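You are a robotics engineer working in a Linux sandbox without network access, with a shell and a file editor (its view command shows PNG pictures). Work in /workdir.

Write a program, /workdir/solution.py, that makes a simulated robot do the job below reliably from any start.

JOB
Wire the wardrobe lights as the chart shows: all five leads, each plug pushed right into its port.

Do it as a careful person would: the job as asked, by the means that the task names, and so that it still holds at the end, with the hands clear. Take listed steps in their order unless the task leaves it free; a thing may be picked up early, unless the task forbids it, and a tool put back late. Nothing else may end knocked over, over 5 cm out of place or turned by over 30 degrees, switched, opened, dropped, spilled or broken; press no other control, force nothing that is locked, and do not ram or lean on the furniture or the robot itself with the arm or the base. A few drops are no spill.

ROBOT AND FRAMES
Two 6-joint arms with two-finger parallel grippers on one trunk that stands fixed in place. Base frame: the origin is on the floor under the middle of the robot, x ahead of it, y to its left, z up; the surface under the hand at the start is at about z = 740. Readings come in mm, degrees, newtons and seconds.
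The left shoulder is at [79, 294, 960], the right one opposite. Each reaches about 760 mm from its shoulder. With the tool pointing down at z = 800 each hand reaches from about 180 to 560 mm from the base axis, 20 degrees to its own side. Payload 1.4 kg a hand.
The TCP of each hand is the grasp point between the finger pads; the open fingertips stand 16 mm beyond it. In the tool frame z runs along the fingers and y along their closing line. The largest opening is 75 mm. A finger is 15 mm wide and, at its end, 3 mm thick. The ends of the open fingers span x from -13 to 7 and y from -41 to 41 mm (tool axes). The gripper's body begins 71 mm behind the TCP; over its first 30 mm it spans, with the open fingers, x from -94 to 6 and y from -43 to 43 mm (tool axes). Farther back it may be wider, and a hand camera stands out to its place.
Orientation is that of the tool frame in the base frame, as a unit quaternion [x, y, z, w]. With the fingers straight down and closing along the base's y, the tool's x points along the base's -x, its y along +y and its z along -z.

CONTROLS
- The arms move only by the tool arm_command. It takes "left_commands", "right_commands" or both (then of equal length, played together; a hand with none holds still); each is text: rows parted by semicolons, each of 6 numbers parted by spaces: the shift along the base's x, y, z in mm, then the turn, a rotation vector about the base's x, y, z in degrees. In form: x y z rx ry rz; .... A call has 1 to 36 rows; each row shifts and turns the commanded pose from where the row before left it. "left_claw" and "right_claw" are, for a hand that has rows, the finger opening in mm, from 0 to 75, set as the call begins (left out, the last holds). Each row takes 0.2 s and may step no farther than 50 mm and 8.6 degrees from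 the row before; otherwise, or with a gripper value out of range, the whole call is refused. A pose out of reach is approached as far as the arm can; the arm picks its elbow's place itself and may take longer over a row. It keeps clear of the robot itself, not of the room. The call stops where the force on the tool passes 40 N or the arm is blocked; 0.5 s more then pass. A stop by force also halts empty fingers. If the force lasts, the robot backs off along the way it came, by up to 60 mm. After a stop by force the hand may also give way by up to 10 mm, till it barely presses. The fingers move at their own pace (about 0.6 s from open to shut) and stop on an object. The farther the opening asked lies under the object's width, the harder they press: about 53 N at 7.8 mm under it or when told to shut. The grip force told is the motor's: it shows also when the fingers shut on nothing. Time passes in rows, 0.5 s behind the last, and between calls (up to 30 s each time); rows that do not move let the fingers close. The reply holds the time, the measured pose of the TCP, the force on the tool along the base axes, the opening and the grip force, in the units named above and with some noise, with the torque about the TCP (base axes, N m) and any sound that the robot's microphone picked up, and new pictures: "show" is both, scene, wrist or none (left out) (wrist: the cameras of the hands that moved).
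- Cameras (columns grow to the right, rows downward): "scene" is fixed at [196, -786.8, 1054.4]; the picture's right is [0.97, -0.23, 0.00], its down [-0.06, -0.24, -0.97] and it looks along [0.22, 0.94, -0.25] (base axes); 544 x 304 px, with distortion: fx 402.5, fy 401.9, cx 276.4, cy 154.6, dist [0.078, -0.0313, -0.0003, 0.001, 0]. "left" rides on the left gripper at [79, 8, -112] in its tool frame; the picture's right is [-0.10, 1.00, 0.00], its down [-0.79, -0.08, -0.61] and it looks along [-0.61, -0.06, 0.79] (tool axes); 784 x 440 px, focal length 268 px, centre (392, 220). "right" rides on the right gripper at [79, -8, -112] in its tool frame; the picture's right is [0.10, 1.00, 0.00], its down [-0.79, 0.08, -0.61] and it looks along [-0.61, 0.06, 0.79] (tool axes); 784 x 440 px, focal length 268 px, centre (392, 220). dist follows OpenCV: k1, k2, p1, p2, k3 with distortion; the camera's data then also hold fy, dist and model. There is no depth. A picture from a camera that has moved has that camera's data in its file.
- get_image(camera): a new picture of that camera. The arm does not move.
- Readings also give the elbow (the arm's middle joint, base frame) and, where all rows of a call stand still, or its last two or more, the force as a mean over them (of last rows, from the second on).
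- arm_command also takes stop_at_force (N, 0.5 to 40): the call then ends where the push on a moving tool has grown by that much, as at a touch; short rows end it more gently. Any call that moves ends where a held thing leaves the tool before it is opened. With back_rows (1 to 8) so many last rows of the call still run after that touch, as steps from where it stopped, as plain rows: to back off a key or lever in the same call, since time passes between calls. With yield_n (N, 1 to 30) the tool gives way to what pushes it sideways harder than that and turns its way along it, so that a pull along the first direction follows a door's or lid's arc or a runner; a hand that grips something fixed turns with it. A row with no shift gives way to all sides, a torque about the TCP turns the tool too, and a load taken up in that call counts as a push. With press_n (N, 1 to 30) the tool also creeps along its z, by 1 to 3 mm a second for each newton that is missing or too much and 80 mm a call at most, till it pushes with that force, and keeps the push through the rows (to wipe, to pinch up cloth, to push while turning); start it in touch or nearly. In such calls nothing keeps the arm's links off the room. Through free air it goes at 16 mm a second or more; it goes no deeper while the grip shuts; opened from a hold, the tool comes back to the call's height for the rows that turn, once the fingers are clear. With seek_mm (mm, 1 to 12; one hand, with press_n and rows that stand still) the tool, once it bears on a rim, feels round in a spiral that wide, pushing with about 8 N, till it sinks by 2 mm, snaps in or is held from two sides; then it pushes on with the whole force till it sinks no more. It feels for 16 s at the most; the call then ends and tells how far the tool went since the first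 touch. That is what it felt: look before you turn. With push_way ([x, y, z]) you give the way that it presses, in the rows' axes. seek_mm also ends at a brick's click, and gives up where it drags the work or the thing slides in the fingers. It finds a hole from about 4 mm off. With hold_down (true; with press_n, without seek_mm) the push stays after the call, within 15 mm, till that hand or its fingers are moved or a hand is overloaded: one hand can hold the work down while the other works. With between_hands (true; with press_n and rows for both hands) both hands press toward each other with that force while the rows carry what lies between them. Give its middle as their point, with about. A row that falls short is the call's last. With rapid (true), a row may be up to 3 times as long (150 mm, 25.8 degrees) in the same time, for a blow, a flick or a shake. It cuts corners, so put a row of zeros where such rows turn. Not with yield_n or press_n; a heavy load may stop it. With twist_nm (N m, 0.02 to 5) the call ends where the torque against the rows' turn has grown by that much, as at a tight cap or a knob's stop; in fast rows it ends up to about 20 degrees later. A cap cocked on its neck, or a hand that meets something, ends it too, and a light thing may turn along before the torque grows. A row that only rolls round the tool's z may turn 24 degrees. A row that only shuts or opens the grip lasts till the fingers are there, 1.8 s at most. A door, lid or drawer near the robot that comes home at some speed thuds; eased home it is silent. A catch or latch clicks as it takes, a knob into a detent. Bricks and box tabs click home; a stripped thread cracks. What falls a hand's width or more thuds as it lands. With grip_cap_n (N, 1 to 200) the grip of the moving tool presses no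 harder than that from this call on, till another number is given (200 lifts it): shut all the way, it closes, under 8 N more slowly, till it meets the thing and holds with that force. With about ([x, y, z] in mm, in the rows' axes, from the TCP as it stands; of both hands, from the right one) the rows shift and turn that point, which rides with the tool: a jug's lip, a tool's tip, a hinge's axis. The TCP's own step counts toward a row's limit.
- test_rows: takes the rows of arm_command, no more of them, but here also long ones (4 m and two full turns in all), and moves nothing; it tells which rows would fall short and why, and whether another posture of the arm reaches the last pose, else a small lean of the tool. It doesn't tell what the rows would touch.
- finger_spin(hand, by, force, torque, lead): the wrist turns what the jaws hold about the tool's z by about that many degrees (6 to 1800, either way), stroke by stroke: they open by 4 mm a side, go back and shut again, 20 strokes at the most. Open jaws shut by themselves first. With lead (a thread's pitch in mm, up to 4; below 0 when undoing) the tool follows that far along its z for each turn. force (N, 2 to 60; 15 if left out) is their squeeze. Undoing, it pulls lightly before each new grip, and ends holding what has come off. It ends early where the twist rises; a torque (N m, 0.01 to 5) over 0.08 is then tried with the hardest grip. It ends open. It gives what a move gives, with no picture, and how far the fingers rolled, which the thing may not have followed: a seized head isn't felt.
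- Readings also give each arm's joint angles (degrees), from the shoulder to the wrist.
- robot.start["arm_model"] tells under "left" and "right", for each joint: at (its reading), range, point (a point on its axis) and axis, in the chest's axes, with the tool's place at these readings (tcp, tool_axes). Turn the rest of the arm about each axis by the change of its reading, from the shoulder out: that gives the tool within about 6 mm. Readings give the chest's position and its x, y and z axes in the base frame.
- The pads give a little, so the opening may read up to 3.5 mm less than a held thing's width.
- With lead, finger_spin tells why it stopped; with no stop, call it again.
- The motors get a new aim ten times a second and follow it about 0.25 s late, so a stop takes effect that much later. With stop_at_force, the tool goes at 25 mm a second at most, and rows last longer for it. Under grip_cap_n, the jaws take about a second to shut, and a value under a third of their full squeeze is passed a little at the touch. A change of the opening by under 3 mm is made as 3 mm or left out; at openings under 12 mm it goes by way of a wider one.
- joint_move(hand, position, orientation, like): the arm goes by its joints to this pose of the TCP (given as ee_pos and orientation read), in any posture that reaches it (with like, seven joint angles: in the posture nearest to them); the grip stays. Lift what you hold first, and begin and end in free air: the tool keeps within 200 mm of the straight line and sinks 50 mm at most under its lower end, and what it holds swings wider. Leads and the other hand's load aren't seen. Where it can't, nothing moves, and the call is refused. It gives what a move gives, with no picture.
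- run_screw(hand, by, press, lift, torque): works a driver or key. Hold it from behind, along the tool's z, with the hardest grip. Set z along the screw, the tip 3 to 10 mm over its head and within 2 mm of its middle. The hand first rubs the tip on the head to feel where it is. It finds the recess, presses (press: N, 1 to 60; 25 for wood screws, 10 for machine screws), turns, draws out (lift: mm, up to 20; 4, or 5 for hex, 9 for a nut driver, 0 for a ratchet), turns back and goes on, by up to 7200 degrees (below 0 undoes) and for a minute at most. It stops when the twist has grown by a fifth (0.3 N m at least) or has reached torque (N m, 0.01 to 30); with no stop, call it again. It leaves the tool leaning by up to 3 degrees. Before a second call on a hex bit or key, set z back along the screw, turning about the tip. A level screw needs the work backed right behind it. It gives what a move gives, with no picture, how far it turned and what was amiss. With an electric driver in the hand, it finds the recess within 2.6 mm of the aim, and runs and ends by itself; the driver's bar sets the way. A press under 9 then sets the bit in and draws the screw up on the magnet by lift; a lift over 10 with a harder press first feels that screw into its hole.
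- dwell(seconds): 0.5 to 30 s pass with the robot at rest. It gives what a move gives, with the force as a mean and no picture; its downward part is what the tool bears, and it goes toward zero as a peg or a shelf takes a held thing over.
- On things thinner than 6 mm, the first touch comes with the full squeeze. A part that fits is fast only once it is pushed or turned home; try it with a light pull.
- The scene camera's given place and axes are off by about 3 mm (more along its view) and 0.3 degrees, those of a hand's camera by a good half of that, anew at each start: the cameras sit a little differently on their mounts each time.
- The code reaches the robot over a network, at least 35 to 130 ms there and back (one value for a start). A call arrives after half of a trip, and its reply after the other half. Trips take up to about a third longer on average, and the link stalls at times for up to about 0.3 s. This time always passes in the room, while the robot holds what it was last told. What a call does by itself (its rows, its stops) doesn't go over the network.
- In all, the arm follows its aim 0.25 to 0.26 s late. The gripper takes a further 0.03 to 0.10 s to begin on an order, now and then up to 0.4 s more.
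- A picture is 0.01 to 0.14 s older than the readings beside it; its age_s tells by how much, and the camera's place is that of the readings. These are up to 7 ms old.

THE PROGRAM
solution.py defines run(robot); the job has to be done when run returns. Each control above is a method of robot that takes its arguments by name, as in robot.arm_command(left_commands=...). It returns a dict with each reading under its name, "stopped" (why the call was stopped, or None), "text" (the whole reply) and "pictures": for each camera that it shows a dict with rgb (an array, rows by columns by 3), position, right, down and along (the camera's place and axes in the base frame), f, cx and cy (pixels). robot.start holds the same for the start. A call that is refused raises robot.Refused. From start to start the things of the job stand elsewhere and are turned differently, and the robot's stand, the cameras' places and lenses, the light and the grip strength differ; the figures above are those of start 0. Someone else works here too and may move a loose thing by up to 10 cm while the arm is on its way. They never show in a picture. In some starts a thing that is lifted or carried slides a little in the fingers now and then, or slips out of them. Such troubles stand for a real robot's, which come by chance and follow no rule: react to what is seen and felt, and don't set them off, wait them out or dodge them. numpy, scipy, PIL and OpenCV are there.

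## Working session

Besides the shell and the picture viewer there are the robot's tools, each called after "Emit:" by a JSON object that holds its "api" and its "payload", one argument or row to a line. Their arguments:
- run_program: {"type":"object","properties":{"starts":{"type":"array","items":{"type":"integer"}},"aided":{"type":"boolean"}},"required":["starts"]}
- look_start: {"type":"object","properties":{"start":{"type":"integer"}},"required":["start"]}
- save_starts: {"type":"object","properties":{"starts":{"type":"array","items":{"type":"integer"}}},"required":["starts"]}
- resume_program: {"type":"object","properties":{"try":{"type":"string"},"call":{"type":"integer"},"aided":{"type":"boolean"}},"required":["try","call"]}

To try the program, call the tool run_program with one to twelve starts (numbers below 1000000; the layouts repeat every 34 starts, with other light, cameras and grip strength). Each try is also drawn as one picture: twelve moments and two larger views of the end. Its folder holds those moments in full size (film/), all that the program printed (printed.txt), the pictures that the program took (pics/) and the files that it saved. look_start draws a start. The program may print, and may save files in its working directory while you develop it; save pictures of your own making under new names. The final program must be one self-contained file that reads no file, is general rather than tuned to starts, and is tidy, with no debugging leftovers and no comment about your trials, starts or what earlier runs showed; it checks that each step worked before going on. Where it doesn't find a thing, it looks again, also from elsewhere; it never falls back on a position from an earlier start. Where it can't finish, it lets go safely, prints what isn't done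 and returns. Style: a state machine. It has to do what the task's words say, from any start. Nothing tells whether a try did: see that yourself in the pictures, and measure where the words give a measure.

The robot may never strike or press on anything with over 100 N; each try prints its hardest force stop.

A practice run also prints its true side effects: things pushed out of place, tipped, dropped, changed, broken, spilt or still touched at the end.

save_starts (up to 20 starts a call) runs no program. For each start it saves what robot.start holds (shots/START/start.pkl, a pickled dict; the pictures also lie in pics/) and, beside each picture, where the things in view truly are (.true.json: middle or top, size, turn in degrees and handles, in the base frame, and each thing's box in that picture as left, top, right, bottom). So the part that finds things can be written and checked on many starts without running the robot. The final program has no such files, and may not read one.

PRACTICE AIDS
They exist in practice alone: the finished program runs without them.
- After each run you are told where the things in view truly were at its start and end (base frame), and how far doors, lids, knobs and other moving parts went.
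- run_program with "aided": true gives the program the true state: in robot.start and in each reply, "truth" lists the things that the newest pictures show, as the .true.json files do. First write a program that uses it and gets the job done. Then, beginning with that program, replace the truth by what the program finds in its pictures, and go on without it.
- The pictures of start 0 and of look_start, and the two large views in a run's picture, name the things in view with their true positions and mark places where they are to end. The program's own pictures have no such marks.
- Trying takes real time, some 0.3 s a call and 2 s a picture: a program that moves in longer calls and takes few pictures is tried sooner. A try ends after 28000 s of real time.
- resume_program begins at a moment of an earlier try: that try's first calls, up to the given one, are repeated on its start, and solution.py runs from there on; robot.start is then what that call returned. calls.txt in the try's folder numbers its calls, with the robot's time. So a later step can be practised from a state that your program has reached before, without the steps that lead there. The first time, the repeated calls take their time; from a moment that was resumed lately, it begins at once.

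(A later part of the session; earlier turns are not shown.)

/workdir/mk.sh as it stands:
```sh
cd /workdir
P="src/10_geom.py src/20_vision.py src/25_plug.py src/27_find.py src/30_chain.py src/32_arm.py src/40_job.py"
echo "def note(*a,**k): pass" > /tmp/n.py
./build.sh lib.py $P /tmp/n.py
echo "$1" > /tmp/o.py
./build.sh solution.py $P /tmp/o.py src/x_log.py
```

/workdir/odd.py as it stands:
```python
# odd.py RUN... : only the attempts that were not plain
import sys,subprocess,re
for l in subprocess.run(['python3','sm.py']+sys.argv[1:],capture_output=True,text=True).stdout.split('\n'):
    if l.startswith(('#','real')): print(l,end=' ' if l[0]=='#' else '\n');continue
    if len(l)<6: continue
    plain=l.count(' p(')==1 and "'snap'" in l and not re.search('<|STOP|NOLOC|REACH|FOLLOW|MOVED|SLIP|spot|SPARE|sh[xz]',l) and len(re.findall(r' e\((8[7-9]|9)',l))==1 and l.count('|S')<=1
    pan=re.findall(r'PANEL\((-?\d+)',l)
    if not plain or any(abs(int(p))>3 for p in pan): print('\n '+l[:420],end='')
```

Emit:
{"api": "run_program", "payload": {
  "starts": [17,29,1038,2060,3081,4102,5124,6145],
  "aided": true
}}

```text
start 17: the program ran to its end; ended at 29 s after 8 calls; force stops 0; side effects: lit white1 lead a is still touched; picture: runs/016_start17/film.png
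truly, at the start (base frame, mm): red light lead middle [348.0, 384.0, 758.0]; red barrel plug middle [425.0, 425.0, 760.0], turned -90.0 degrees; red barrel plug middle [426.0, 345.0, 760.0], turned -89.0 degrees; black light lead middle [349.0, 264.0, 758.0]; black barrel plug middle [426.0, 305.0, 760.0], turned -90.0 degrees; black barrel plug middle [427.0, 225.0, 760.0], turned -89.0 degrees; white light lead middle [322.0, 119.0, 757.0]; white barrel plug middle [427.0, 182.0, 760.0], turned -90.0 degrees; white barrel plug middle [428.0, 58.0, 760.0], turned -90.0 degrees; white light lead middle [324.0, -51.0, 757.0]; white barrel plug middle [429.0, 12.0, 760.0], turned -90.0 degrees; white barrel plug middle [430.0, -112.0, 760.0], turned -90.0 degrees; white light lead middle [325.0, -221.0, 757.0]; white barrel plug middle [430.0, -158.0, 760.0], turned -90.0 degrees; white barrel plug middle [431.0, -282.0, 760.0], turned -90.0 degrees; wardrobe light panel middle [398.0, 59.0, 763.0], turned -90.0 degrees
truly, at the end (base frame, mm): red light lead middle [348.0, 384.0, 758.0]; red barrel plug middle [425.0, 425.0, 760.0], turned -90.0 degrees; red barrel plug middle [426.0, 345.0, 760.0], turned -89.0 degrees; black light lead middle [349.0, 264.0, 758.0]; black barrel plug middle [426.0, 305.0, 760.0], turned -90.0 degrees; black barrel plug middle [427.0, 225.0, 760.0], turned -89.0 degrees; white light lead middle [322.0, 119.0, 757.0]; white barrel plug middle [427.0, 182.0, 761.0], turned -90.0 degrees; white barrel plug middle [428.0, 58.0, 761.0], turned -89.0 degrees; white light lead middle [324.0, -51.0, 757.0]; white barrel plug middle [429.0, 12.0, 760.0], turned -90.0 degrees; white barrel plug middle [430.0, -112.0, 760.0], turned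 -90.0 degrees; white light lead middle [325.0, -221.0, 757.0]; white barrel plug middle [430.0, -158.0, 760.0], turned -90.0 degrees; white barrel plug middle [431.0, -282.0, 760.0], turned -90.0 degrees; wardrobe light panel middle [398.0, 59.0, 763.0], turned -90.0 degrees
Traceback (most recent call last):
  File "solution.py", line 1291, in run
    try: Job(Logged(robot)).run()
         ~~~~~~~~~~~~~~~~~~~~~~^^
  File "solution.py", line 899, in run
    state = state()
  File "solution.py", line 1010, in grasp
    if not (self.watch_plug() and self.find_held()):
            ~~~~~~~~~~~~~~~^^
  File "solution.py", line 1267, in watch
    before=s.arm.pose@s.held;plug,share=fit_plug(s.arm.view,COLOUR[s.port],[before],"in fingers")
           ~~~~~~~~~~^~~~~~~
ValueError: matmul: Input operand 1 does not have enough dimensions (has 0, gufunc core with signature (n?,k),(k,m?)->(n?,m?) requires 1)

start 29: the program ran to its end; ended at 32 s after 9 calls; force stops 0; side effects: lit white1 lead a is still touched; picture: runs/016_start29/film.png
truly, at the start (base frame, mm): red light lead middle [416.0, 336.0, 758.0]; red barrel plug middle [494.0, 374.0, 760.0], turned -91.0 degrees; red barrel plug middle [492.0, 294.0, 760.0], turned -91.0 degrees; black light lead middle [413.0, 216.0, 758.0]; black barrel plug middle [491.0, 254.0, 760.0], turned -91.0 degrees; black barrel plug middle [489.0, 174.0, 760.0], turned -91.0 degrees; white light lead middle [381.0, 72.0, 757.0]; white barrel plug middle [488.0, 131.0, 760.0], turned -91.0 degrees; white barrel plug middle [485.0, 7.0, 760.0], turned -91.0 degrees; white light lead middle [377.0, -98.0, 757.0]; white barrel plug middle [484.0, -39.0, 760.0], turned -91.0 degrees; white barrel plug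 middle [481.0, -163.0, 760.0], turned -91.0 degrees; white light lead middle [373.0, -268.0, 757.0]; white barrel plug middle [480.0, -209.0, 760.0], turned -91.0 degrees; white barrel plug middle [477.0, -333.0, 760.0], turned -91.0 degrees; wardrobe light panel middle [455.0, 10.0, 763.0], turned -91.0 degrees
truly, at the end (base frame, mm): red light lead middle [416.0, 336.0, 758.0]; red barrel plug middle [494.0, 374.0, 760.0], turned -91.0 degrees; red barrel plug middle [492.0, 294.0, 760.0], turned -91.0 degrees; black light lead middle [413.0, 216.0, 758.0]; black barrel plug middle [491.0, 254.0, 760.0], turned -91.0 degrees; black barrel plug middle [489.0, 174.0, 760.0], turned -91.0 degrees; white light lead middle [382.0, 71.0, 757.0]; white barrel plug middle [489.0, 129.0, 760.0], turned -91.0 degrees; white barrel plug middle [485.0, 7.0, 761.0], turned -91.0 degrees; white light lead middle [377.0, -98.0, 757.0]; white barrel plug middle [484.0, -39.0, 760.0], turned -91.0 degrees; white barrel plug middle [481.0, -163.0, 760.0], turned -91.0 degrees; white light lead middle [373.0, -268.0, 757.0]; white barrel plug middle [480.0, -209.0, 760.0], turned -91.0 degrees; white barrel plug middle [477.0, -333.0, 760.0], turned -91.0 degrees; wardrobe light panel middle [455.0, 10.0, 763.0], turned -91.0 degrees
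Traceback (most recent call last):
  File "solution.py", line 1291, in run
    try: Job(Logged(robot)).run()
         ~~~~~~~~~~~~~~~~~~~~~~^^
  File "solution.py", line 899, in run
    state = state()
  File "solution.py", line 1010, in grasp
    if not (self.watch_plug() and self.find_held()):
            ~~~~~~~~~~~~~~~^^
  File "solution.py", line 1267, in watch
    before=s.arm.pose@s.held;plug,share=fit_plug(s.arm.view,COLOUR[s.port],[before],"in fingers")
           ~~~~~~~~~~^~~~~~~
ValueError: matmul: Input operand 1 does not have enough dimensions (has 0, gufunc core with signature (n?,k),(k,m?)->(n?,m?) requires 1)

start 1038: the program ran to its end; ended at 26 s after 8 calls; force stops 0; side effects: lit white1 lead a is still touched; picture: runs/016_start1038/film.png
truly, at the start (base frame, mm): red light lead middle [354.0, 366.0, 758.0]; red barrel plug middle [430.0, 407.0, 760.0], turned -89.0 degrees; red barrel plug middle [432.0, 327.0, 760.0], turned -89.0 degrees; black light lead middle [357.0, 246.0, 758.0]; black barrel plug middle [433.0, 287.0, 760.0], turned -89.0 degrees; black barrel plug middle [435.0, 207.0, 760.0], turned -89.0 degrees; white light lead middle [332.0, 100.0, 757.0]; white barrel plug middle [436.0, 164.0, 760.0], turned -89.0 degrees; white barrel plug middle [439.0, 40.0, 760.0], turned -89.0 degrees; white light lead middle [335.0, -70.0, 757.0]; white barrel plug middle [440.0, -6.0, 760.0], turned -89.0 degrees; white barrel plug middle [442.0, -130.0, 760.0], turned -89.0 degrees; white light lead middle [339.0, -240.0, 757.0]; white barrel plug middle [443.0, -176.0, 760.0], turned -89.0 degrees; white barrel plug middle [446.0, -300.0, 760.0], turned -89.0 degrees; wardrobe light panel middle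 [408.0, 42.0, 763.0], turned -89.0 degrees
truly, at the end (base frame, mm): red light lead middle [354.0, 366.0, 758.0]; red barrel plug middle [430.0, 407.0, 760.0], turned -89.0 degrees; red barrel plug middle [432.0, 327.0, 760.0], turned -89.0 degrees; black light lead middle [357.0, 246.0, 758.0]; black barrel plug middle [433.0, 287.0, 760.0], turned -89.0 degrees; black barrel plug middle [435.0, 207.0, 760.0], turned -89.0 degrees; white light lead middle [332.0, 100.0, 757.0]; white barrel plug middle [436.0, 162.0, 761.0], turned -89.0 degrees; white barrel plug middle [439.0, 40.0, 761.0], turned -89.0 degrees; white light lead middle [335.0, -70.0, 757.0]; white barrel plug middle [440.0, -6.0, 760.0], turned -89.0 degrees; white barrel plug middle [442.0, -130.0, 760.0], turned -89.0 degrees; white light lead middle [339.0, -240.0, 757.0]; white barrel plug middle [443.0, -176.0, 760.0], turned -89.0 degrees; white barrel plug middle [446.0, -300.0, 760.0], turned -89.0 degrees; wardrobe light panel middle [408.0, 42.0, 763.0], turned -89.0 degrees
Traceback (most recent call last):
  File "solution.py", line 1291, in run
    try: Job(Logged(robot)).run()
         ~~~~~~~~~~~~~~~~~~~~~~^^
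  File "solution.py", line 899, in run
    state = state()
  File "solution.py", line 1010, in grasp
    if not (self.watch_plug() and self.find_held()):
            ~~~~~~~~~~~~~~~^^
  File "solution.py", line 1267, in watch
    before=s.arm.pose@s.held;plug,share=fit_plug(s.arm.view,COLOUR[s.port],[before],"in fingers")
           ~~~~~~~~~~^~~~~~~
ValueError: matmul: Input operand 1 does not have enough dimensions (has 0, gufunc core with signature (n?,k),(k,m?)->(n?,m?) requires 1)

start 2060: the program ran to its end; ended at 26 s after 8 calls; force stops 0; side effects: lit panel is still touched; lit white1 lead a is still touched; picture: runs/016_start2060/film.png
truly, at the start (base frame, mm): red light lead middle [309.0, 301.0, 758.0]; red barrel plug middle [386.0, 342.0, 760.0], turned -89.0 degrees; red barrel plug middle [387.0, 262.0, 760.0], turned -89.0 degrees; black light lead middle [311.0, 181.0, 758.0]; black barrel plug middle [388.0, 222.0, 760.0], turned -89.0 degrees; black barrel plug middle [388.0, 142.0, 760.0], turned -89.0 degrees; white light lead middle [284.0, 36.0, 757.0]; white barrel plug middle [389.0, 99.0, 760.0], turned -89.0 degrees; white barrel plug middle [390.0, -25.0, 760.0], turned -89.0 degrees; white light lead middle [286.0, -134.0, 757.0]; white barrel plug middle [391.0, -71.0, 760.0], turned -89.0 degrees; white barrel plug middle [392.0, -195.0, 760.0], turned -89.0 degrees; white light lead middle [287.0, -304.0, 757.0]; white barrel plug middle [392.0, -241.0, 760.0], turned -89.0 degrees; white barrel plug middle [394.0, -365.0, 760.0], turned -89.0 degrees; wardrobe light panel middle [360.0, -23.0, 763.0], turned -89.0 degrees
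truly, at the end (base frame, mm): red light lead middle [309.0, 301.0, 758.0]; red barrel plug middle [386.0, 342.0, 760.0], turned -89.0 degrees; red barrel plug middle [387.0, 262.0, 760.0], turned -89.0 degrees; black light lead middle [311.0, 181.0, 758.0]; black barrel plug middle [388.0, 222.0, 760.0], turned -89.0 degrees; black barrel plug middle [388.0, 142.0, 760.0], turned -89.0 degrees; white light lead middle [284.0, 36.0, 757.0]; white barrel plug middle [389.0, 99.0, 761.0], turned -89.0 degrees; white barrel plug middle [390.0, -25.0, 760.0], turned -89.0 degrees; white light lead middle [286.0, -134.0, 757.0]; white barrel plug middle [391.0, -71.0, 760.0], turned -89.0 degrees; white barrel plug middle [392.0, -195.0, 760.0], turned -89.0 degrees; white light lead middle [287.0, -304.0, 757.0]; white barrel plug middle [392.0, -241.0, 760.0], turned -89.0 degrees; white barrel plug middle [394.0, -365.0, 760.0], turned -89.0 degrees; wardrobe light panel middle [360.0, -23.0, 763.0], turned -89.0 degrees
Traceback (most recent call last):
  File "solution.py", line 1291, in run
    try: Job(Logged(robot)).run()
         ~~~~~~~~~~~~~~~~~~~~~~^^
  File "solution.py", line 899, in run
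    state = state()
  File "solution.py", line 1010, in grasp
    if not (self.watch_plug() and self.find_held()):
            ~~~~~~~~~~~~~~~^^
  File "solution.py", line 1267, in watch
    before=s.arm.pose@s.held;plug,share=fit_plug(s.arm.view,COLOUR[s.port],[before],"in fingers")
           ~~~~~~~~~~^~~~~~~
ValueError: matmul: Input operand 1 does not have enough dimensions (has 0, gufunc core with signature (n?,k),(k,m?)->(n?,m?) requires 1)

start 3081: the program ran to its end; ended at 25 s after 8 calls; force stops 0; side effects: lit panel is still touched; lit white1 lead a is still touched; picture: runs/016_start3081/film.png
truly, at the start (base frame, mm): red light lead middle [385.0, 311.0, 758.0]; red barrel plug middle [461.0, 353.0, 760.0], turned -88.0 degrees; red barrel plug middle [463.0, 273.0, 760.0], turned -88.0 degrees; black light lead middle [388.0, 191.0, 758.0]; black barrel plug middle [465.0, 233.0, 760.0], turned -88.0 degrees; black barrel plug middle [467.0, 153.0, 760.0], turned -88.0 degrees; white light lead middle [364.0, 45.0, 757.0]; white barrel plug middle [468.0, 110.0, 760.0], turned -88.0 degrees; white barrel plug middle [472.0, -14.0, 760.0], turned -88.0 degrees; white light lead middle [369.0, -125.0, 757.0]; white barrel plug middle [473.0, -60.0, 760.0], turned -88.0 degrees; white barrel plug middle [477.0, -184.0, 760.0], turned -88.0 degrees; white light lead middle [374.0, -295.0, 757.0]; white barrel plug middle [478.0, -230.0, 760.0], turned -88.0 degrees; white barrel plug middle [482.0, -354.0, 760.0], turned -88.0 degrees; wardrobe light panel middle [441.0, -13.0, 763.0], turned -88.0 degrees
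truly, at the end (base frame, mm): red light lead middle [385.0, 311.0, 758.0]; red barrel plug middle [461.0, 353.0, 760.0], turned -88.0 degrees; red barrel plug middle [463.0, 273.0, 760.0], turned -88.0 degrees; black light lead middle [388.0, 191.0, 758.0]; black barrel plug middle [465.0, 233.0, 760.0], turned -88.0 degrees; black barrel plug middle [467.0, 153.0, 760.0], turned -88.0 degrees; white light lead middle [364.0, 45.0, 757.0]; white barrel plug middle [468.0, 108.0, 761.0], turned -89.0 degrees; white barrel plug middle [472.0, -14.0, 761.0], turned -88.0 degrees; white light lead middle [369.0, -125.0, 757.0]; white barrel plug middle [473.0, -60.0, 760.0], turned -88.0 degrees; white barrel plug middle [477.0, -184.0, 760.0], turned -88.0 degrees; white light lead middle [374.0, -295.0, 757.0]; white barrel plug middle [478.0, -230.0, 760.0], turned -88.0 degrees; white barrel plug middle [482.0, -354.0, 760.0], turned -88.0 degrees; wardrobe light panel middle [441.0, -13.0, 763.0], turned -88.0 degrees
Traceback (most recent call last):
  File "solution.py", line 1291, in run
    try: Job(Logged(robot)).run()
         ~~~~~~~~~~~~~~~~~~~~~~^^
  File "solution.py", line 899, in run
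    state = state()
  File "solution.py", line 1010, in grasp
    if not (self.watch_plug() and self.find_held()):
            ~~~~~~~~~~~~~~~^^
  File "solution.py", line 1267, in watch
    before=s.arm.pose@s.held;plug,share=fit_plug(s.arm.view,COLOUR[s.port],[before],"in fingers")
           ~~~~~~~~~~^~~~~~~
ValueError: matmul: Input operand 1 does not have enough dimensions (has 0, gufunc core with signature (n?,k),(k,m?)->(n?,m?) requires 1)

start 4102: the program ran to its end; ended at 29 s after 8 calls; force stops 0; side effects: lit panel is still touched; lit white1 lead a is still touched; picture: runs/016_start4102/film.png
truly, at the start (base frame, mm): red light lead middle [389.0, 288.0, 758.0]; red barrel plug middle [466.0, 328.0, 760.0], turned -90.0 degrees; red barrel plug middle [466.0, 248.0, 760.0], turned -90.0 degrees; black light lead middle [389.0, 167.0, 758.0]; black barrel plug middle [466.0, 208.0, 760.0], turned -90.0 degrees; black barrel plug middle [467.0, 128.0, 760.0], turned -90.0 degrees; white light lead middle [362.0, 22.0, 757.0]; white barrel plug middle [467.0, 85.0, 760.0], turned -90.0 degrees; white barrel plug middle [467.0, -39.0, 760.0], turned -90.0 degrees; white light lead middle [362.0, -148.0, 757.0]; white barrel plug middle [468.0, -85.0, 760.0], turned -90.0 degrees; white barrel plug middle [468.0, -209.0, 760.0], turned -90.0 degrees; white light lead middle [363.0, -318.0, 757.0]; white barrel plug middle [468.0, -255.0, 760.0], turned -90.0 degrees; white barrel plug middle [469.0, -379.0, 760.0], turned -90.0 degrees; wardrobe light panel middle [437.0, -37.0, 763.0], turned -90.0 degrees
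truly, at the end (base frame, mm): red light lead middle [389.0, 288.0, 758.0]; red barrel plug middle [466.0, 328.0, 760.0], turned -90.0 degrees; red barrel plug middle [466.0, 248.0, 760.0], turned -90.0 degrees; black light lead middle [389.0, 167.0, 758.0]; black barrel plug middle [466.0, 208.0, 760.0], turned -90.0 degrees; black barrel plug middle [467.0, 128.0, 760.0], turned -90.0 degrees; white light lead middle [362.0, 22.0, 757.0]; white barrel plug middle [467.0, 86.0, 761.0], turned -89.0 degrees; white barrel plug middle [467.0, -39.0, 761.0], turned -90.0 degrees; white light lead middle [362.0, -148.0, 757.0]; white barrel plug middle [468.0, -85.0, 760.0], turned -90.0 degrees; white barrel plug middle [468.0, -209.0, 760.0], turned -90.0 degrees; white light lead middle [363.0, -318.0, 757.0]; white barrel plug middle [468.0, -255.0, 760.0], turned -90.0 degrees; white barrel plug middle [469.0, -379.0, 760.0], turned -90.0 degrees; wardrobe light panel middle [437.0, -37.0, 763.0], turned -90.0 degrees
Traceback (most recent call last):
  File "solution.py", line 1291, in run
    try: Job(Logged(robot)).run()
         ~~~~~~~~~~~~~~~~~~~~~~^^
  File "solution.py", line 899, in run
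    state = state()
  File "solution.py", line 1010, in grasp
    if not (self.watch_plug() and self.find_held()):
            ~~~~~~~~~~~~~~~^^
  File "solution.py", line 1267, in watch
    before=s.arm.pose@s.held;plug,share=fit_plug(s.arm.view,COLOUR[s.port],[before],"in fingers")
           ~~~~~~~~~~^~~~~~~
ValueError: matmul: Input operand 1 does not have enough dimensions (has 0, gufunc core with signature (n?,k),(k,m?)->(n?,m?) requires 1)

start 5124: the program ran to its end; ended at 29 s after 8 calls; force stops 0; side effects: lit white1 lead a is still touched; picture: runs/016_start5124/film.png
truly, at the start (base frame, mm): red light lead middle [310.0, 213.0, 758.0]; red barrel plug middle [388.0, 251.0, 760.0], turned -92.0 degrees; red barrel plug middle [386.0, 171.0, 760.0], turned -91.0 degrees; black light lead middle [307.0, 93.0, 758.0]; black barrel plug middle [385.0, 131.0, 760.0], turned -92.0 degrees; black barrel plug middle [383.0, 51.0, 760.0], turned -91.0 degrees; white light lead middle [275.0, -51.0, 757.0]; white barrel plug middle [382.0, 8.0, 760.0], turned -92.0 degrees; white barrel plug middle [379.0, -116.0, 760.0], turned -92.0 degrees; white light lead middle [270.0, -221.0, 757.0]; white barrel plug middle [377.0, -162.0, 760.0], turned -92.0 degrees; white barrel plug middle [374.0, -286.0, 760.0], turned -92.0 degrees; white light lead middle [266.0, -391.0, 757.0]; white barrel plug middle [373.0, -332.0, 760.0], turned -92.0 degrees; white barrel plug middle [370.0, -456.0, 760.0], turned -92.0 degrees; wardrobe light panel middle [348.0, -113.0, 763.0], turned -92.0 degrees
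truly, at the end (base frame, mm): red light lead middle [310.0, 213.0, 758.0]; red barrel plug middle [388.0, 251.0, 760.0], turned -92.0 degrees; red barrel plug middle [386.0, 171.0, 760.0], turned -91.0 degrees; black light lead middle [307.0, 93.0, 758.0]; black barrel plug middle [385.0, 131.0, 760.0], turned -92.0 degrees; black barrel plug middle [383.0, 51.0, 760.0], turned -91.0 degrees; white light lead middle [275.0, -51.0, 757.0]; white barrel plug middle [382.0, 10.0, 762.0], turned -91.0 degrees; white barrel plug middle [379.0, -116.0, 761.0], turned -92.0 degrees; white light lead middle [270.0, -221.0, 757.0]; white barrel plug middle [377.0, -162.0, 760.0], turned -92.0 degrees; white barrel plug middle [374.0, -286.0, 760.0], turned -92.0 degrees; white light lead middle [266.0, -391.0, 757.0]; white barrel plug middle [373.0, -332.0, 760.0], turned -92.0 degrees; white barrel plug middle [370.0, -456.0, 760.0], turned -92.0 degrees; wardrobe light panel middle [348.0, -113.0, 763.0], turned -92.0 degrees
Traceback (most recent call last):
  File "solution.py", line 1291, in run
    try: Job(Logged(robot)).run()
         ~~~~~~~~~~~~~~~~~~~~~~^^
  File "solution.py", line 899, in run
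    state = state()
  File "solution.py", line 1010, in grasp
    if not (self.watch_plug() and self.find_held()):
            ~~~~~~~~~~~~~~~^^
  File "solution.py", line 1267, in watch
    before=s.arm.pose@s.held;plug,share=fit_plug(s.arm.view,COLOUR[s.port],[before],"in fingers")
           ~~~~~~~~~~^~~~~~~
ValueError: matmul: Input operand 1 does not have enough dimensions (has 0, gufunc core with signature (n?,k),(k,m?)->(n?,m?) requires 1)

start 6145: the program ran to its end; ended at 27 s after 8 calls; force stops 0; side effects: lit white1 lead a is still touched; picture: runs/016_start6145/film.png
truly, at the start (base frame, mm): red light lead middle [347.0, 253.0, 758.0]; red barrel plug middle [425.0, 292.0, 760.0], turned -91.0 degrees; red barrel plug middle [424.0, 212.0, 760.0], turned -91.0 degrees; black light lead middle [346.0, 133.0, 758.0]; black barrel plug middle [424.0, 172.0, 760.0], turned -91.0 degrees; black barrel plug middle [423.0, 92.0, 760.0], turned -91.0 degrees; white light lead middle [316.0, -12.0, 757.0]; white barrel plug middle [422.0, 49.0, 760.0], turned -91.0 degrees; white barrel plug middle [421.0, -75.0, 760.0], turned -91.0 degrees; white light lead middle [314.0, -182.0, 757.0]; white barrel plug middle [420.0, -121.0, 760.0], turned -91.0 degrees; white barrel plug middle [419.0, -245.0, 760.0], turned -91.0 degrees; white light lead middle [312.0, -352.0, 757.0]; white barrel plug middle [418.0, -291.0, 760.0], turned -91.0 degrees; white barrel plug middle [417.0, -415.0, 760.0], turned -91.0 degrees; wardrobe light panel middle [391.0, -72.0, 763.0], turned -91.0 degrees
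truly, at the end (base frame, mm): red light lead middle [347.0, 253.0, 758.0]; red barrel plug middle [425.0, 292.0, 760.0], turned -91.0 degrees; red barrel plug middle [424.0, 212.0, 760.0], turned -91.0 degrees; black light lead middle [346.0, 133.0, 758.0]; black barrel plug middle [424.0, 172.0, 760.0], turned -91.0 degrees; black barrel plug middle [423.0, 92.0, 760.0], turned -91.0 degrees; white light lead middle [316.0, -12.0, 757.0]; white barrel plug middle [422.0, 50.0, 761.0], turned -90.0 degrees; white barrel plug middle [421.0, -75.0, 761.0], turned -91.0 degrees; white light lead middle [314.0, -182.0, 757.0]; white barrel plug middle [420.0, -121.0, 760.0], turned -91.0 degrees; white barrel plug middle [419.0, -245.0, 760.0], turned -91.0 degrees; white light lead middle [312.0, -352.0, 757.0]; white barrel plug middle [418.0, -291.0, 760.0], turned -91.0 degrees; white barrel plug middle [417.0, -415.0, 760.0], turned -91.0 degrees; wardrobe light panel middle [391.0, -72.0, 763.0], turned -91.0 degrees
Traceback (most recent call last):
  File "solution.py", line 1291, in run
    try: Job(Logged(robot)).run()
         ~~~~~~~~~~~~~~~~~~~~~~^^
  File "solution.py", line 899, in run
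    state = state()
  File "solution.py", line 1010, in grasp
    if not (self.watch_plug() and self.find_held()):
            ~~~~~~~~~~~~~~~^^
  File "solution.py", line 1267, in watch
    before=s.arm.pose@s.held;plug,share=fit_plug(s.arm.view,COLOUR[s.port],[before],"in fingers")
           ~~~~~~~~~~^~~~~~~
ValueError: matmul: Input operand 1 does not have enough dimensions (has 0, gufunc core with signature (n?,k),(k,m?)->(n?,m?) requires 1)
```

```bash
cd /workdir && sed -i 's/^    if ok:$/    if ok and s.held is not None:/' src/x_log.py && sh mk.sh "LIMIT=11;MAXCALLS=500" && rm -rf runs/016_* && grep -n "s.held is not None" solution.py
```

```text
1266:    if ok and s.held is not None:
```

Emit:
{"api": "run_program", "payload": {
  "starts": [17,29],
  "aided": true
}}

```text
start 17: the program ran to its end; ended at 651 s after 209 calls; force stops 0; side effects: none; picture: runs/017_start17/film.png
truly, at the start (base frame, mm): red light lead middle [348.0, 384.0, 758.0]; red barrel plug middle [425.0, 425.0, 760.0], turned -90.0 degrees; red barrel plug middle [426.0, 345.0, 760.0], turned -89.0 degrees; black light lead middle [349.0, 264.0, 758.0]; black barrel plug middle [426.0, 305.0, 760.0], turned -90.0 degrees; black barrel plug middle [427.0, 225.0, 760.0], turned -89.0 degrees; white light lead middle [322.0, 119.0, 757.0]; white barrel plug middle [427.0, 182.0, 760.0], turned -90.0 degrees; white barrel plug middle [428.0, 58.0, 760.0], turned -90.0 degrees; white light lead middle [324.0, -51.0, 757.0]; white barrel plug middle [429.0, 12.0, 760.0], turned -90.0 degrees; white barrel plug middle [430.0, -112.0, 760.0], turned -90.0 degrees; white light lead middle [325.0, -221.0, 757.0]; white barrel plug middle [430.0,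 -158.0, 760.0], turned -90.0 degrees; white barrel plug middle [431.0, -282.0, 760.0], turned -90.0 degrees; wardrobe light panel middle [398.0, 59.0, 763.0], turned -90.0 degrees
truly, at the end (base frame, mm): red light lead middle [395.0, 330.0, 763.0]; red barrel plug middle [470.0, 380.0, 773.0], turned -89.0 degrees; red barrel plug middle [471.0, 280.0, 773.0], turned -90.0 degrees; black light lead middle [396.0, 189.0, 764.0]; black barrel plug middle [472.0, 240.0, 773.0], turned -89.0 degrees; black barrel plug middle [473.0, 140.0, 773.0], turned -90.0 degrees; white light lead middle [373.0, 8.0, 763.0]; white barrel plug middle [473.0, 100.0, 773.0], turned -89.0 degrees; white barrel plug middle [475.0, -80.0, 773.0], turned -90.0 degrees; white light lead middle [382.0, -55.0, 763.0]; white barrel plug middle [473.0, 60.0, 773.0], turned -89.0 degrees; white barrel plug middle [475.0, -175.0, 773.0], turned -90.0 degrees; white light lead middle [398.0, -125.0, 767.0]; white barrel plug middle [474.0, 20.0, 773.0], turned -89.0 degrees; white barrel plug middle [476.0, -270.0, 773.0], turned -90.0 degrees; wardrobe light panel middle [398.0, 60.0, 763.0], turned -90.0 degrees
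All five leads are plugged in.

start 29: the program ran to its end; ended at 727 s after 234 calls; force stops 0; side effects: none; picture: runs/017_start29/film.png
truly, at the start (base frame, mm): red light lead middle [416.0, 336.0, 758.0]; red barrel plug middle [494.0, 374.0, 760.0], turned -91.0 degrees; red barrel plug middle [492.0, 294.0, 760.0], turned -91.0 degrees; black light lead middle [413.0, 216.0, 758.0]; black barrel plug middle [491.0, 254.0, 760.0], turned -91.0 degrees; black barrel plug middle [489.0, 174.0, 760.0], turned -91.0 degrees; white light lead middle [381.0, 72.0, 757.0]; white barrel plug middle [488.0, 131.0, 760.0], turned -91.0 degrees; white barrel plug middle [485.0, 7.0, 760.0], turned -91.0 degrees; white light lead middle [377.0, -98.0, 757.0]; white barrel plug middle [484.0, -39.0, 760.0], turned -91.0 degrees; white barrel plug middle [481.0, -163.0, 760.0], turned -91.0 degrees; white light lead middle [373.0, -268.0, 757.0]; white barrel plug middle [480.0, -209.0, 760.0], turned -91.0 degrees; white barrel plug middle [477.0, -333.0, 760.0], turned -91.0 degrees; wardrobe light panel middle [455.0, 10.0, 763.0], turned -91.0 degrees
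truly, at the end (base frame, mm): red light lead middle [461.0, 280.0, 764.0]; red barrel plug middle [538.0, 328.0, 773.0], turned -91.0 degrees; red barrel plug middle [536.0, 228.0, 773.0], turned -92.0 degrees; black light lead middle [458.0, 140.0, 764.0]; black barrel plug middle [535.0, 188.0, 773.0], turned -91.0 degrees; black barrel plug middle [532.0, 88.0, 773.0], turned -92.0 degrees; white light lead middle [428.0, -40.0, 763.0]; white barrel plug middle [531.0, 48.0, 773.0], turned -91.0 degrees; white barrel plug middle [527.0, -132.0, 773.0], turned -92.0 degrees; white light lead middle [435.0, -104.0, 762.0]; white barrel plug middle [530.0, 8.0, 772.0], turned -91.0 degrees; white barrel plug middle [525.0, -227.0, 773.0], turned -92.0 degrees; white light lead middle [448.0, -174.0, 767.0]; white barrel plug middle [528.0, -32.0, 773.0], turned -90.0 degrees; white barrel plug middle [523.0, -321.0, 773.0], turned -93.0 degrees; wardrobe light panel middle [455.0, 10.0, 763.0], turned -91.0 degrees
All five leads are plugged in.
```

```bash
cd /workdir && python3 odd.py 017_start17 017_start29 | cut -c1-330
```

```text
##### 017_start17 
 45 SWITCH OUT: l g(-3.7 -0.6 -5.0)0.32 h43 shz-2.6 e(85.1 -2.7 2.0) e(92.0 -0.0 0.0) 'snap' p(99.2 -0.2 0.1) R(98.5 -0.0 -0.0)0.56 B(-40 30)(4 0 14) |S
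 149 LIGHT 3: r g(-4.2 -2.5 -0.8)0.76 h0 SLIP@154(-0.2 -0.1 3.8)0.75 e(84.0 0.9 -0.2) e(94.2 -0.5 0.1) 'snap' p(100.7 -0.5 -0.0) R(100.3 0.1 0.2)0.93 B(-50 -190)(4 -0 14) |S SPARE1b
 189 LIGHT 2: r g(-4.1 -2.3 -1.0)0.83 h-13 e(82.9 -0.4 0.6) e(93.4 0.4 0.8) 'snap' p(98.6 0.1 0.7) R(100.0 -0.0 0.3)0.92 B(-40 -90)(4 -0 15) |S <FINISH@209>real 1688
##### 017_start29 
 3 SPLITTER 1: l g(-5.4 1.0 0.2)0.78 h-0 e(83.5 0.8 -0.0) e(93.0 0.6 1.5) 'snap' p(99.8 0.3 2.0) R(100.0 0.2 -0.0)0.93 B(-40 -110)(6 -0 13) |S SPARE-1r
 45 SWITCH OUT: l g(-5.1 1.1 -0.1)0.40 h43 shz-0.8 e(82.2 -0.9 -0.7) e(93.8 0.0 -1.4) 'snap' p(100.6 0.1 -1.0) R(98.6 0.0 -0.0)0.68 B(-30 30)(3 -0 13) |S
 86 SWITCH IN: l g(-3.5 0.9 0.7)0.73 h9 e(84.8 -0.2 2.2) e(89.4 -0.7 -3.1) shx0.2 e(83.2 -3.0 -1.4) e(93.6 0.0 0.6) 'snap' p(99.1 0.2 0.5) R(99.2 0.1 -0.1)0.82 B(-90 80)(4 -0 12) |S
 129 SPLITTER 2: r g(-5.3 -0.4 0.9)0.92 h0 e(84.5 -1.8 1.5) e(92.8 0.1 3.5) shx0.0 e(83.1 -1.2 -0.1) SLIP@142(0.3 -0.0 -3.1)0.92 e(94.1 0.5 2.6) p(95.6 -0.0 2.0) p(95.9 0.3 2.1) p(95.7 0.3 2.4) R(94.0 0.3 0.2)0.92 B(-60 160)(7 -1 15) |S SPARE1b{'SPLITTER 2'}
 156 SPLITTER 2: l g(-4.6 0.8 0.1)0.83 h0 'snap' p(98.7 0.1 0.4) R(98.7 0.4 0.2)0.93 B(-70 -160)(4 -2 16) |S
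 174 LIGHT 3: r g(-4.8 -0.7 1.4)0.86 h0 e(83.2 2.7 0.3) e(94.6 0.1 0.3) 'snap' p(101.1 0.1 0.1) R(100.6 -0.1 0.1)0.93 B(-100 -190)(4 0 13) |S SPARE1b
 214 LIGHT 2: r g(-5.7 -0.3 0.8)0.87 h-16 e(82.7 1.0 0.2) e(94.1 0.3 -0.4) 'snap' p(99.7 -0.1 -0.2) R(99.6 0.1 0.2)0.91 B(-40 -90)(3 2 18) |S <FINISH@234>real 1960
```

Emit:
{"api": "run_program", "payload": {
  "starts": [1038,2060,3081,4102,5124,6145,7166,8187],
  "aided": true
}}

```text
start 1038: the program ran to its end; ended at 640 s after 211 calls; force stops 0; side effects: none; picture: runs/018_start1038/film.png
truly, at the start (base frame, mm): red light lead middle [354.0, 366.0, 758.0]; red barrel plug middle [430.0, 407.0, 760.0], turned -89.0 degrees; red barrel plug middle [432.0, 327.0, 760.0], turned -89.0 degrees; black light lead middle [357.0, 246.0, 758.0]; black barrel plug middle [433.0, 287.0, 760.0], turned -89.0 degrees; black barrel plug middle [435.0, 207.0, 760.0], turned -89.0 degrees; white light lead middle [332.0, 100.0, 757.0]; white barrel plug middle [436.0, 164.0, 760.0], turned -89.0 degrees; white barrel plug middle [439.0, 40.0, 760.0], turned -89.0 degrees; white light lead middle [335.0, -70.0, 757.0]; white barrel plug middle [440.0, -6.0, 760.0], turned -89.0 degrees; white barrel plug middle [442.0, -130.0, 760.0], turned -89.0 degrees; white light lead middle [339.0, -240.0, 757.0]; white barrel plug middle [443.0, -176.0, 760.0], turned -89.0 degrees; white barrel plug middle [446.0, -300.0, 760.0], turned -89.0 degrees; wardrobe light panel middle [408.0, 42.0, 763.0], turned -89.0 degrees
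truly, at the end (base frame, mm): red light lead middle [402.0, 312.0, 765.0]; red barrel plug middle [477.0, 363.0, 773.0], turned -88.0 degrees; red barrel plug middle [479.0, 263.0, 773.0], turned -89.0 degrees; black light lead middle [405.0, 171.0, 764.0]; black barrel plug middle [480.0, 223.0, 773.0], turned -88.0 degrees; black barrel plug middle [482.0, 123.0, 773.0], turned -89.0 degrees; white light lead middle [384.0, -10.0, 763.0]; white barrel plug middle [483.0, 83.0, 773.0], turned -88.0 degrees; white barrel plug middle [487.0, -97.0, 773.0], turned -89.0 degrees; white light lead middle [393.0, -73.0, 763.0]; white barrel plug middle [483.0, 43.0, 773.0], turned -88.0 degrees; white barrel plug middle [489.0, -192.0, 773.0], turned -89.0 degrees; white light lead middle [410.0, -143.0, 767.0]; white barrel plug middle [484.0, 3.0, 773.0], turned -88.0 degrees; white barrel plug middle [491.0, -286.0, 773.0], turned -89.0 degrees; wardrobe light panel middle [408.0, 42.0, 763.0], turned -89.0 degrees
All five leads are plugged in.

start 2060: the program ran to its end; ended at 616 s after 207 calls; force stops 0; side effects: none; picture: runs/018_start2060/film.png
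truly, at the start (base frame, mm): red light lead middle [309.0, 301.0, 758.0]; red barrel plug middle [386.0, 342.0, 760.0], turned -89.0 degrees; red barrel plug middle [387.0, 262.0, 760.0], turned -89.0 degrees; black light lead middle [311.0, 181.0, 758.0]; black barrel plug middle [388.0, 222.0, 760.0], turned -89.0 degrees; black barrel plug middle [388.0, 142.0, 760.0], turned -89.0 degrees; white light lead middle [284.0, 36.0, 757.0]; white barrel plug middle [389.0, 99.0, 760.0], turned -89.0 degrees; white barrel plug middle [390.0, -25.0, 760.0], turned -89.0 degrees; white light lead middle [286.0, -134.0, 757.0]; white barrel plug middle [391.0, -71.0, 760.0], turned -89.0 degrees; white barrel plug middle [392.0, -195.0, 760.0], turned -89.0 degrees; white light lead middle [287.0, -304.0, 757.0]; white barrel plug middle [392.0, -241.0, 760.0], turned -89.0 degrees; white barrel plug middle [394.0, -365.0, 760.0], turned -89.0 degrees; wardrobe light panel middle [360.0, -23.0, 763.0], turned -89.0 degrees
truly, at the end (base frame, mm): red light lead middle [357.0, 247.0, 764.0]; red barrel plug middle [432.0, 297.0, 773.0], turned -89.0 degrees; red barrel plug middle [433.0, 198.0, 773.0], turned -90.0 degrees; black light lead middle [358.0, 107.0, 764.0]; black barrel plug middle [433.0, 157.0, 773.0], turned -89.0 degrees; black barrel plug middle [434.0, 58.0, 773.0], turned -90.0 degrees; white light lead middle [334.0, -74.0, 763.0]; white barrel plug middle [435.0, 17.0, 773.0], turned -89.0 degrees; white barrel plug middle [436.0, -162.0, 772.0], turned -89.0 degrees; white light lead middle [344.0, -138.0, 763.0]; white barrel plug middle [435.0, -23.0, 773.0], turned -89.0 degrees; white barrel plug middle [438.0, -257.0, 773.0], turned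 -89.0 degrees; white light lead middle [360.0, -208.0, 767.0]; white barrel plug middle [436.0, -63.0, 773.0], turned -89.0 degrees; white barrel plug middle [439.0, -352.0, 773.0], turned -90.0 degrees; wardrobe light panel middle [360.0, -23.0, 763.0], turned -89.0 degrees
All five leads are plugged in.

start 3081: the program ran to its end; ended at 624 s after 208 calls; force stops 0; side effects: none; picture: runs/018_start3081/film.png
truly, at the start (base frame, mm): red light lead middle [385.0, 311.0, 758.0]; red barrel plug middle [461.0, 353.0, 760.0], turned -88.0 degrees; red barrel plug middle [463.0, 273.0, 760.0], turned -88.0 degrees; black light lead middle [388.0, 191.0, 758.0]; black barrel plug middle [465.0, 233.0, 760.0], turned -88.0 degrees; black barrel plug middle [467.0, 153.0, 760.0], turned -88.0 degrees; white light lead middle [364.0, 45.0, 757.0]; white barrel plug middle [468.0, 110.0, 760.0], turned -88.0 degrees; white barrel plug middle [472.0, -14.0, 760.0], turned -88.0 degrees; white light lead middle [369.0, -125.0, 757.0]; white barrel plug middle [473.0, -60.0, 760.0], turned -88.0 degrees; white barrel plug middle [477.0, -184.0, 760.0], turned -88.0 degrees; white light lead middle [374.0, -295.0, 757.0]; white barrel plug middle [478.0, -230.0, 760.0], turned -88.0 degrees; white barrel plug middle [482.0, -354.0, 760.0], turned -88.0 degrees; wardrobe light panel middle [441.0, -13.0, 763.0], turned -88.0 degrees
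truly, at the end (base frame, mm): red light lead middle [433.0, 257.0, 764.0]; red barrel plug middle [507.0, 309.0, 773.0], turned -88.0 degrees; red barrel plug middle [510.0, 209.0, 773.0], turned -89.0 degrees; black light lead middle [437.0, 117.0, 764.0]; black barrel plug middle [512.0, 169.0, 773.0], turned -88.0 degrees; black barrel plug middle [514.0, 69.0, 773.0], turned -89.0 degrees; white light lead middle [417.0, -65.0, 763.0]; white barrel plug middle [516.0, 29.0, 773.0], turned -88.0 degrees; white barrel plug middle [521.0, -150.0, 773.0], turned -89.0 degrees; white light lead middle [427.0, -128.0, 762.0]; white barrel plug middle [517.0, -11.0, 773.0], turned -88.0 degrees; white barrel plug middle [523.0, -245.0, 772.0], turned -89.0 degrees; white light lead middle [445.0, -197.0, 766.0]; white barrel plug middle [518.0, -51.0, 773.0], turned -87.0 degrees; white barrel plug middle [526.0, -340.0, 773.0], turned -90.0 degrees; wardrobe light panel middle [442.0, -13.0, 763.0], turned -88.0 degrees
All five leads are plugged in.

start 4102: the program ran to its end; ended at 723 s after 236 calls; force stops 0; side effects: none; picture: runs/018_start4102/film.png
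truly, at the start (base frame, mm): red light lead middle [389.0, 288.0, 758.0]; red barrel plug middle [466.0, 328.0, 760.0], turned -90.0 degrees; red barrel plug middle [466.0, 248.0, 760.0], turned -90.0 degrees; black light lead middle [389.0, 167.0, 758.0]; black barrel plug middle [466.0, 208.0, 760.0], turned -90.0 degrees; black barrel plug middle [467.0, 128.0, 760.0], turned -90.0 degrees; white light lead middle [362.0, 22.0, 757.0]; white barrel plug middle [467.0, 85.0, 760.0], turned -90.0 degrees; white barrel plug middle [467.0, -39.0, 760.0], turned -90.0 degrees; white light lead middle [362.0, -148.0, 757.0]; white barrel plug middle [468.0, -85.0, 760.0], turned -90.0 degrees; white barrel plug middle [468.0, -209.0, 760.0], turned -90.0 degrees; white light lead middle [363.0, -318.0, 757.0]; white barrel plug middle [468.0, -255.0, 760.0], turned -90.0 degrees; white barrel plug middle [469.0, -379.0, 760.0], turned -90.0 degrees; wardrobe light panel middle [437.0, -37.0, 763.0], turned -90.0 degrees
truly, at the end (base frame, mm): red light lead middle [435.0, 233.0, 764.0]; red barrel plug middle [511.0, 283.0, 773.0], turned -89.0 degrees; red barrel plug middle [511.0, 183.0, 773.0], turned -90.0 degrees; black light lead middle [436.0, 93.0, 764.0]; black barrel plug middle [511.0, 143.0, 773.0], turned -89.0 degrees; black barrel plug middle [512.0, 43.0, 773.0], turned -90.0 degrees; white light lead middle [412.0, -88.0, 763.0]; white barrel plug middle [512.0, 3.0, 773.0], turned -89.0 degrees; white barrel plug middle [513.0, -177.0, 773.0], turned -90.0 degrees; white light lead middle [419.0, -152.0, 762.0]; white barrel plug middle [511.0, -37.0, 773.0], turned -89.0 degrees; white barrel plug middle [513.0, -272.0, 772.0], turned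 -90.0 degrees; white light lead middle [435.0, -221.0, 766.0]; white barrel plug middle [511.0, -77.0, 773.0], turned -89.0 degrees; white barrel plug middle [514.0, -366.0, 773.0], turned -92.0 degrees; wardrobe light panel middle [437.0, -37.0, 763.0], turned -90.0 degrees
truly, parts that move: island right top drawer slides from 0 (shut) to 351 (open) mm: 0 at the start, 0 to 0 on the way, 0 at the end
All five leads are plugged in.

start 5124: the program ran to its end; ended at 726 s after 233 calls; force stops 0; side effects: none; picture: runs/018_start5124/film.png
truly, at the start (base frame, mm): red light lead middle [310.0, 213.0, 758.0]; red barrel plug middle [388.0, 251.0, 760.0], turned -92.0 degrees; red barrel plug middle [386.0, 171.0, 760.0], turned -91.0 degrees; black light lead middle [307.0, 93.0, 758.0]; black barrel plug middle [385.0, 131.0, 760.0], turned -92.0 degrees; black barrel plug middle [383.0, 51.0, 760.0], turned -91.0 degrees; white light lead middle [275.0, -51.0, 757.0]; white barrel plug middle [382.0, 8.0, 760.0], turned -92.0 degrees; white barrel plug middle [379.0, -116.0, 760.0], turned -92.0 degrees; white light lead middle [270.0, -221.0, 757.0]; white barrel plug middle [377.0, -162.0, 760.0], turned -92.0 degrees; white barrel plug middle [374.0, -286.0, 760.0], turned -92.0 degrees; white light lead middle [266.0, -391.0, 757.0]; white barrel plug middle [373.0, -332.0, 760.0], turned -92.0 degrees; white barrel plug middle [370.0, -456.0, 760.0], turned -92.0 degrees; wardrobe light panel middle [348.0, -113.0, 763.0], turned -92.0 degrees
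truly, at the end (base frame, mm): red light lead middle [356.0, 157.0, 764.0]; red barrel plug middle [433.0, 204.0, 773.0], turned -91.0 degrees; red barrel plug middle [430.0, 105.0, 773.0], turned -92.0 degrees; black light lead middle [352.0, 16.0, 764.0]; black barrel plug middle [429.0, 64.0, 773.0], turned -91.0 degrees; black barrel plug middle [426.0, -35.0, 773.0], turned -92.0 degrees; white light lead middle [322.0, -163.0, 763.0]; white barrel plug middle [425.0, -76.0, 773.0], turned -91.0 degrees; white barrel plug middle [420.0, -255.0, 773.0], turned -92.0 degrees; white light lead middle [329.0, -227.0, 763.0]; white barrel plug middle [424.0, -116.0, 773.0], turned -91.0 degrees; white barrel plug middle [418.0, -350.0, 773.0], turned -91.0 degrees; white light lead middle [342.0, -299.0, 767.0]; white barrel plug middle [423.0, -156.0, 773.0], turned -91.0 degrees; white barrel plug middle [415.0, -445.0, 773.0], turned -93.0 degrees; wardrobe light panel middle [349.0, -113.0, 763.0], turned -92.0 degrees
All five leads are plugged in.

start 6145: the program ran to its end; ended at 647 s after 210 calls; force stops 0; side effects: none; picture: runs/018_start6145/film.png
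truly, at the start (base frame, mm): red light lead middle [347.0, 253.0, 758.0]; red barrel plug middle [425.0, 292.0, 760.0], turned -91.0 degrees; red barrel plug middle [424.0, 212.0, 760.0], turned -91.0 degrees; black light lead middle [346.0, 133.0, 758.0]; black barrel plug middle [424.0, 172.0, 760.0], turned -91.0 degrees; black barrel plug middle [423.0, 92.0, 760.0], turned -91.0 degrees; white light lead middle [316.0, -12.0, 757.0]; white barrel plug middle [422.0, 49.0, 760.0], turned -91.0 degrees; white barrel plug middle [421.0, -75.0, 760.0], turned -91.0 degrees; white light lead middle [314.0, -182.0, 757.0]; white barrel plug middle [420.0, -121.0, 760.0], turned -91.0 degrees; white barrel plug middle [419.0, -245.0, 760.0], turned -91.0 degrees; white light lead middle [312.0, -352.0, 757.0]; white barrel plug middle [418.0, -291.0, 760.0], turned -91.0 degrees; white barrel plug middle [417.0, -415.0, 760.0], turned -91.0 degrees; wardrobe light panel middle [391.0, -72.0, 763.0], turned -91.0 degrees
truly, at the end (base frame, mm): red light lead middle [393.0, 198.0, 764.0]; red barrel plug middle [470.0, 246.0, 773.0], turned -90.0 degrees; red barrel plug middle [469.0, 147.0, 773.0], turned -91.0 degrees; black light lead middle [392.0, 57.0, 764.0]; black barrel plug middle [468.0, 106.0, 773.0], turned -90.0 degrees; black barrel plug middle [467.0, 7.0, 773.0], turned -91.0 degrees; white light lead middle [364.0, -123.0, 763.0]; white barrel plug middle [466.0, -34.0, 773.0], turned -90.0 degrees; white barrel plug middle [464.0, -213.0, 773.0], turned -91.0 degrees; white light lead middle [372.0, -187.0, 763.0]; white barrel plug middle [466.0, -74.0, 773.0], turned -90.0 degrees; white barrel plug middle [463.0, -308.0, 773.0], turned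 -91.0 degrees; white light lead middle [386.0, -257.0, 767.0]; white barrel plug middle [465.0, -114.0, 773.0], turned -90.0 degrees; white barrel plug middle [462.0, -403.0, 773.0], turned -92.0 degrees; wardrobe light panel middle [391.0, -73.0, 763.0], turned -91.0 degrees
All five leads are plugged in.

start 7166: the program ran to its end; ended at 738 s after 246 calls; force stops 0; side effects: none; picture: runs/018_start7166/film.png
truly, at the start (base frame, mm): red light lead middle [305.0, 352.0, 758.0]; red barrel plug middle [383.0, 391.0, 760.0], turned -91.0 degrees; red barrel plug middle [382.0, 311.0, 760.0], turned -91.0 degrees; black light lead middle [303.0, 232.0, 758.0]; black barrel plug middle [381.0, 271.0, 760.0], turned -91.0 degrees; black barrel plug middle [380.0, 191.0, 760.0], turned -91.0 degrees; white light lead middle [272.0, 88.0, 757.0]; white barrel plug middle [379.0, 148.0, 760.0], turned -91.0 degrees; white barrel plug middle [376.0, 24.0, 760.0], turned -91.0 degrees; white light lead middle [269.0, -82.0, 757.0]; white barrel plug middle [375.0, -22.0, 760.0], turned -91.0 degrees; white barrel plug middle [373.0, -146.0, 760.0], turned -91.0 degrees; white light lead middle [266.0, -252.0, 757.0]; white barrel plug middle [372.0, -192.0, 760.0], turned -91.0 degrees; white barrel plug middle [370.0, -316.0, 760.0], turned -91.0 degrees; wardrobe light panel middle [346.0, 26.0, 763.0], turned -91.0 degrees
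truly, at the end (base frame, mm): red light lead middle [351.0, 296.0, 764.0]; red barrel plug middle [427.0, 345.0, 773.0], turned -91.0 degrees; red barrel plug middle [426.0, 245.0, 773.0], turned -92.0 degrees; black light lead middle [348.0, 156.0, 763.0]; black barrel plug middle [425.0, 205.0, 773.0], turned -91.0 degrees; black barrel plug middle [423.0, 105.0, 773.0], turned -92.0 degrees; white light lead middle [320.0, -25.0, 764.0]; white barrel plug middle [422.0, 65.0, 773.0], turned -91.0 degrees; white barrel plug middle [419.0, -115.0, 773.0], turned -91.0 degrees; white light lead middle [298.0, -116.0, 760.0]; white barrel plug middle [376.0, -22.0, 761.0], turned -91.0 degrees; white barrel plug middle [417.0, -210.0, 773.0], turned -91.0 degrees; white light lead middle [341.0, -159.0, 767.0]; white barrel plug middle [421.0, -15.0, 773.0], turned -90.0 degrees; white barrel plug middle [415.0, -305.0, 773.0], turned -92.0 degrees; wardrobe light panel middle [346.0, 26.0, 763.0], turned -91.0 degrees
Not done: no plug is right in SPLITTER 2

start 8187: the program ran to its end; ended at 657 s after 212 calls; force stops 0; side effects: none; picture: runs/018_start8187/film.png
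truly, at the start (base frame, mm): red light lead middle [304.0, 333.0, 758.0]; red barrel plug middle [381.0, 372.0, 760.0], turned -90.0 degrees; red barrel plug middle [381.0, 292.0, 760.0], turned -90.0 degrees; black light lead middle [303.0, 213.0, 758.0]; black barrel plug middle [381.0, 252.0, 760.0], turned -90.0 degrees; black barrel plug middle [380.0, 172.0, 760.0], turned -90.0 degrees; white light lead middle [274.0, 68.0, 757.0]; white barrel plug middle [380.0, 129.0, 760.0], turned -90.0 degrees; white barrel plug middle [379.0, 5.0, 760.0], turned -90.0 degrees; white light lead middle [273.0, -102.0, 757.0]; white barrel plug middle [379.0, -41.0, 760.0], turned -90.0 degrees; white barrel plug middle [378.0, -165.0, 760.0], turned -90.0 degrees; white light lead middle [272.0, -272.0, 757.0]; white barrel plug middle [378.0, -211.0, 760.0], turned -90.0 degrees; white barrel plug middle [377.0, -335.0, 760.0], turned -90.0 degrees; wardrobe light panel middle [349.0, 7.0, 763.0], turned -90.0 degrees
truly, at the end (base frame, mm): red light lead middle [350.0, 278.0, 764.0]; red barrel plug middle [426.0, 327.0, 773.0], turned -90.0 degrees; red barrel plug middle [426.0, 227.0, 773.0], turned -91.0 degrees; black light lead middle [349.0, 137.0, 764.0]; black barrel plug middle [425.0, 187.0, 773.0], turned -90.0 degrees; black barrel plug middle [425.0, 87.0, 773.0], turned -91.0 degrees; white light lead middle [323.0, -43.0, 763.0]; white barrel plug middle [425.0, 47.0, 773.0], turned -90.0 degrees; white barrel plug middle [423.0, -133.0, 773.0], turned -91.0 degrees; white light lead middle [331.0, -107.0, 762.0]; white barrel plug middle [424.0, 7.0, 773.0], turned -90.0 degrees; white barrel plug middle [423.0, -228.0, 773.0], turned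 -91.0 degrees; white light lead middle [345.0, -176.0, 766.0]; white barrel plug middle [424.0, -33.0, 773.0], turned -90.0 degrees; white barrel plug middle [421.0, -322.0, 773.0], turned -93.0 degrees; wardrobe light panel middle [349.0, 7.0, 763.0], turned -90.0 degrees
All five leads are plugged in.
```

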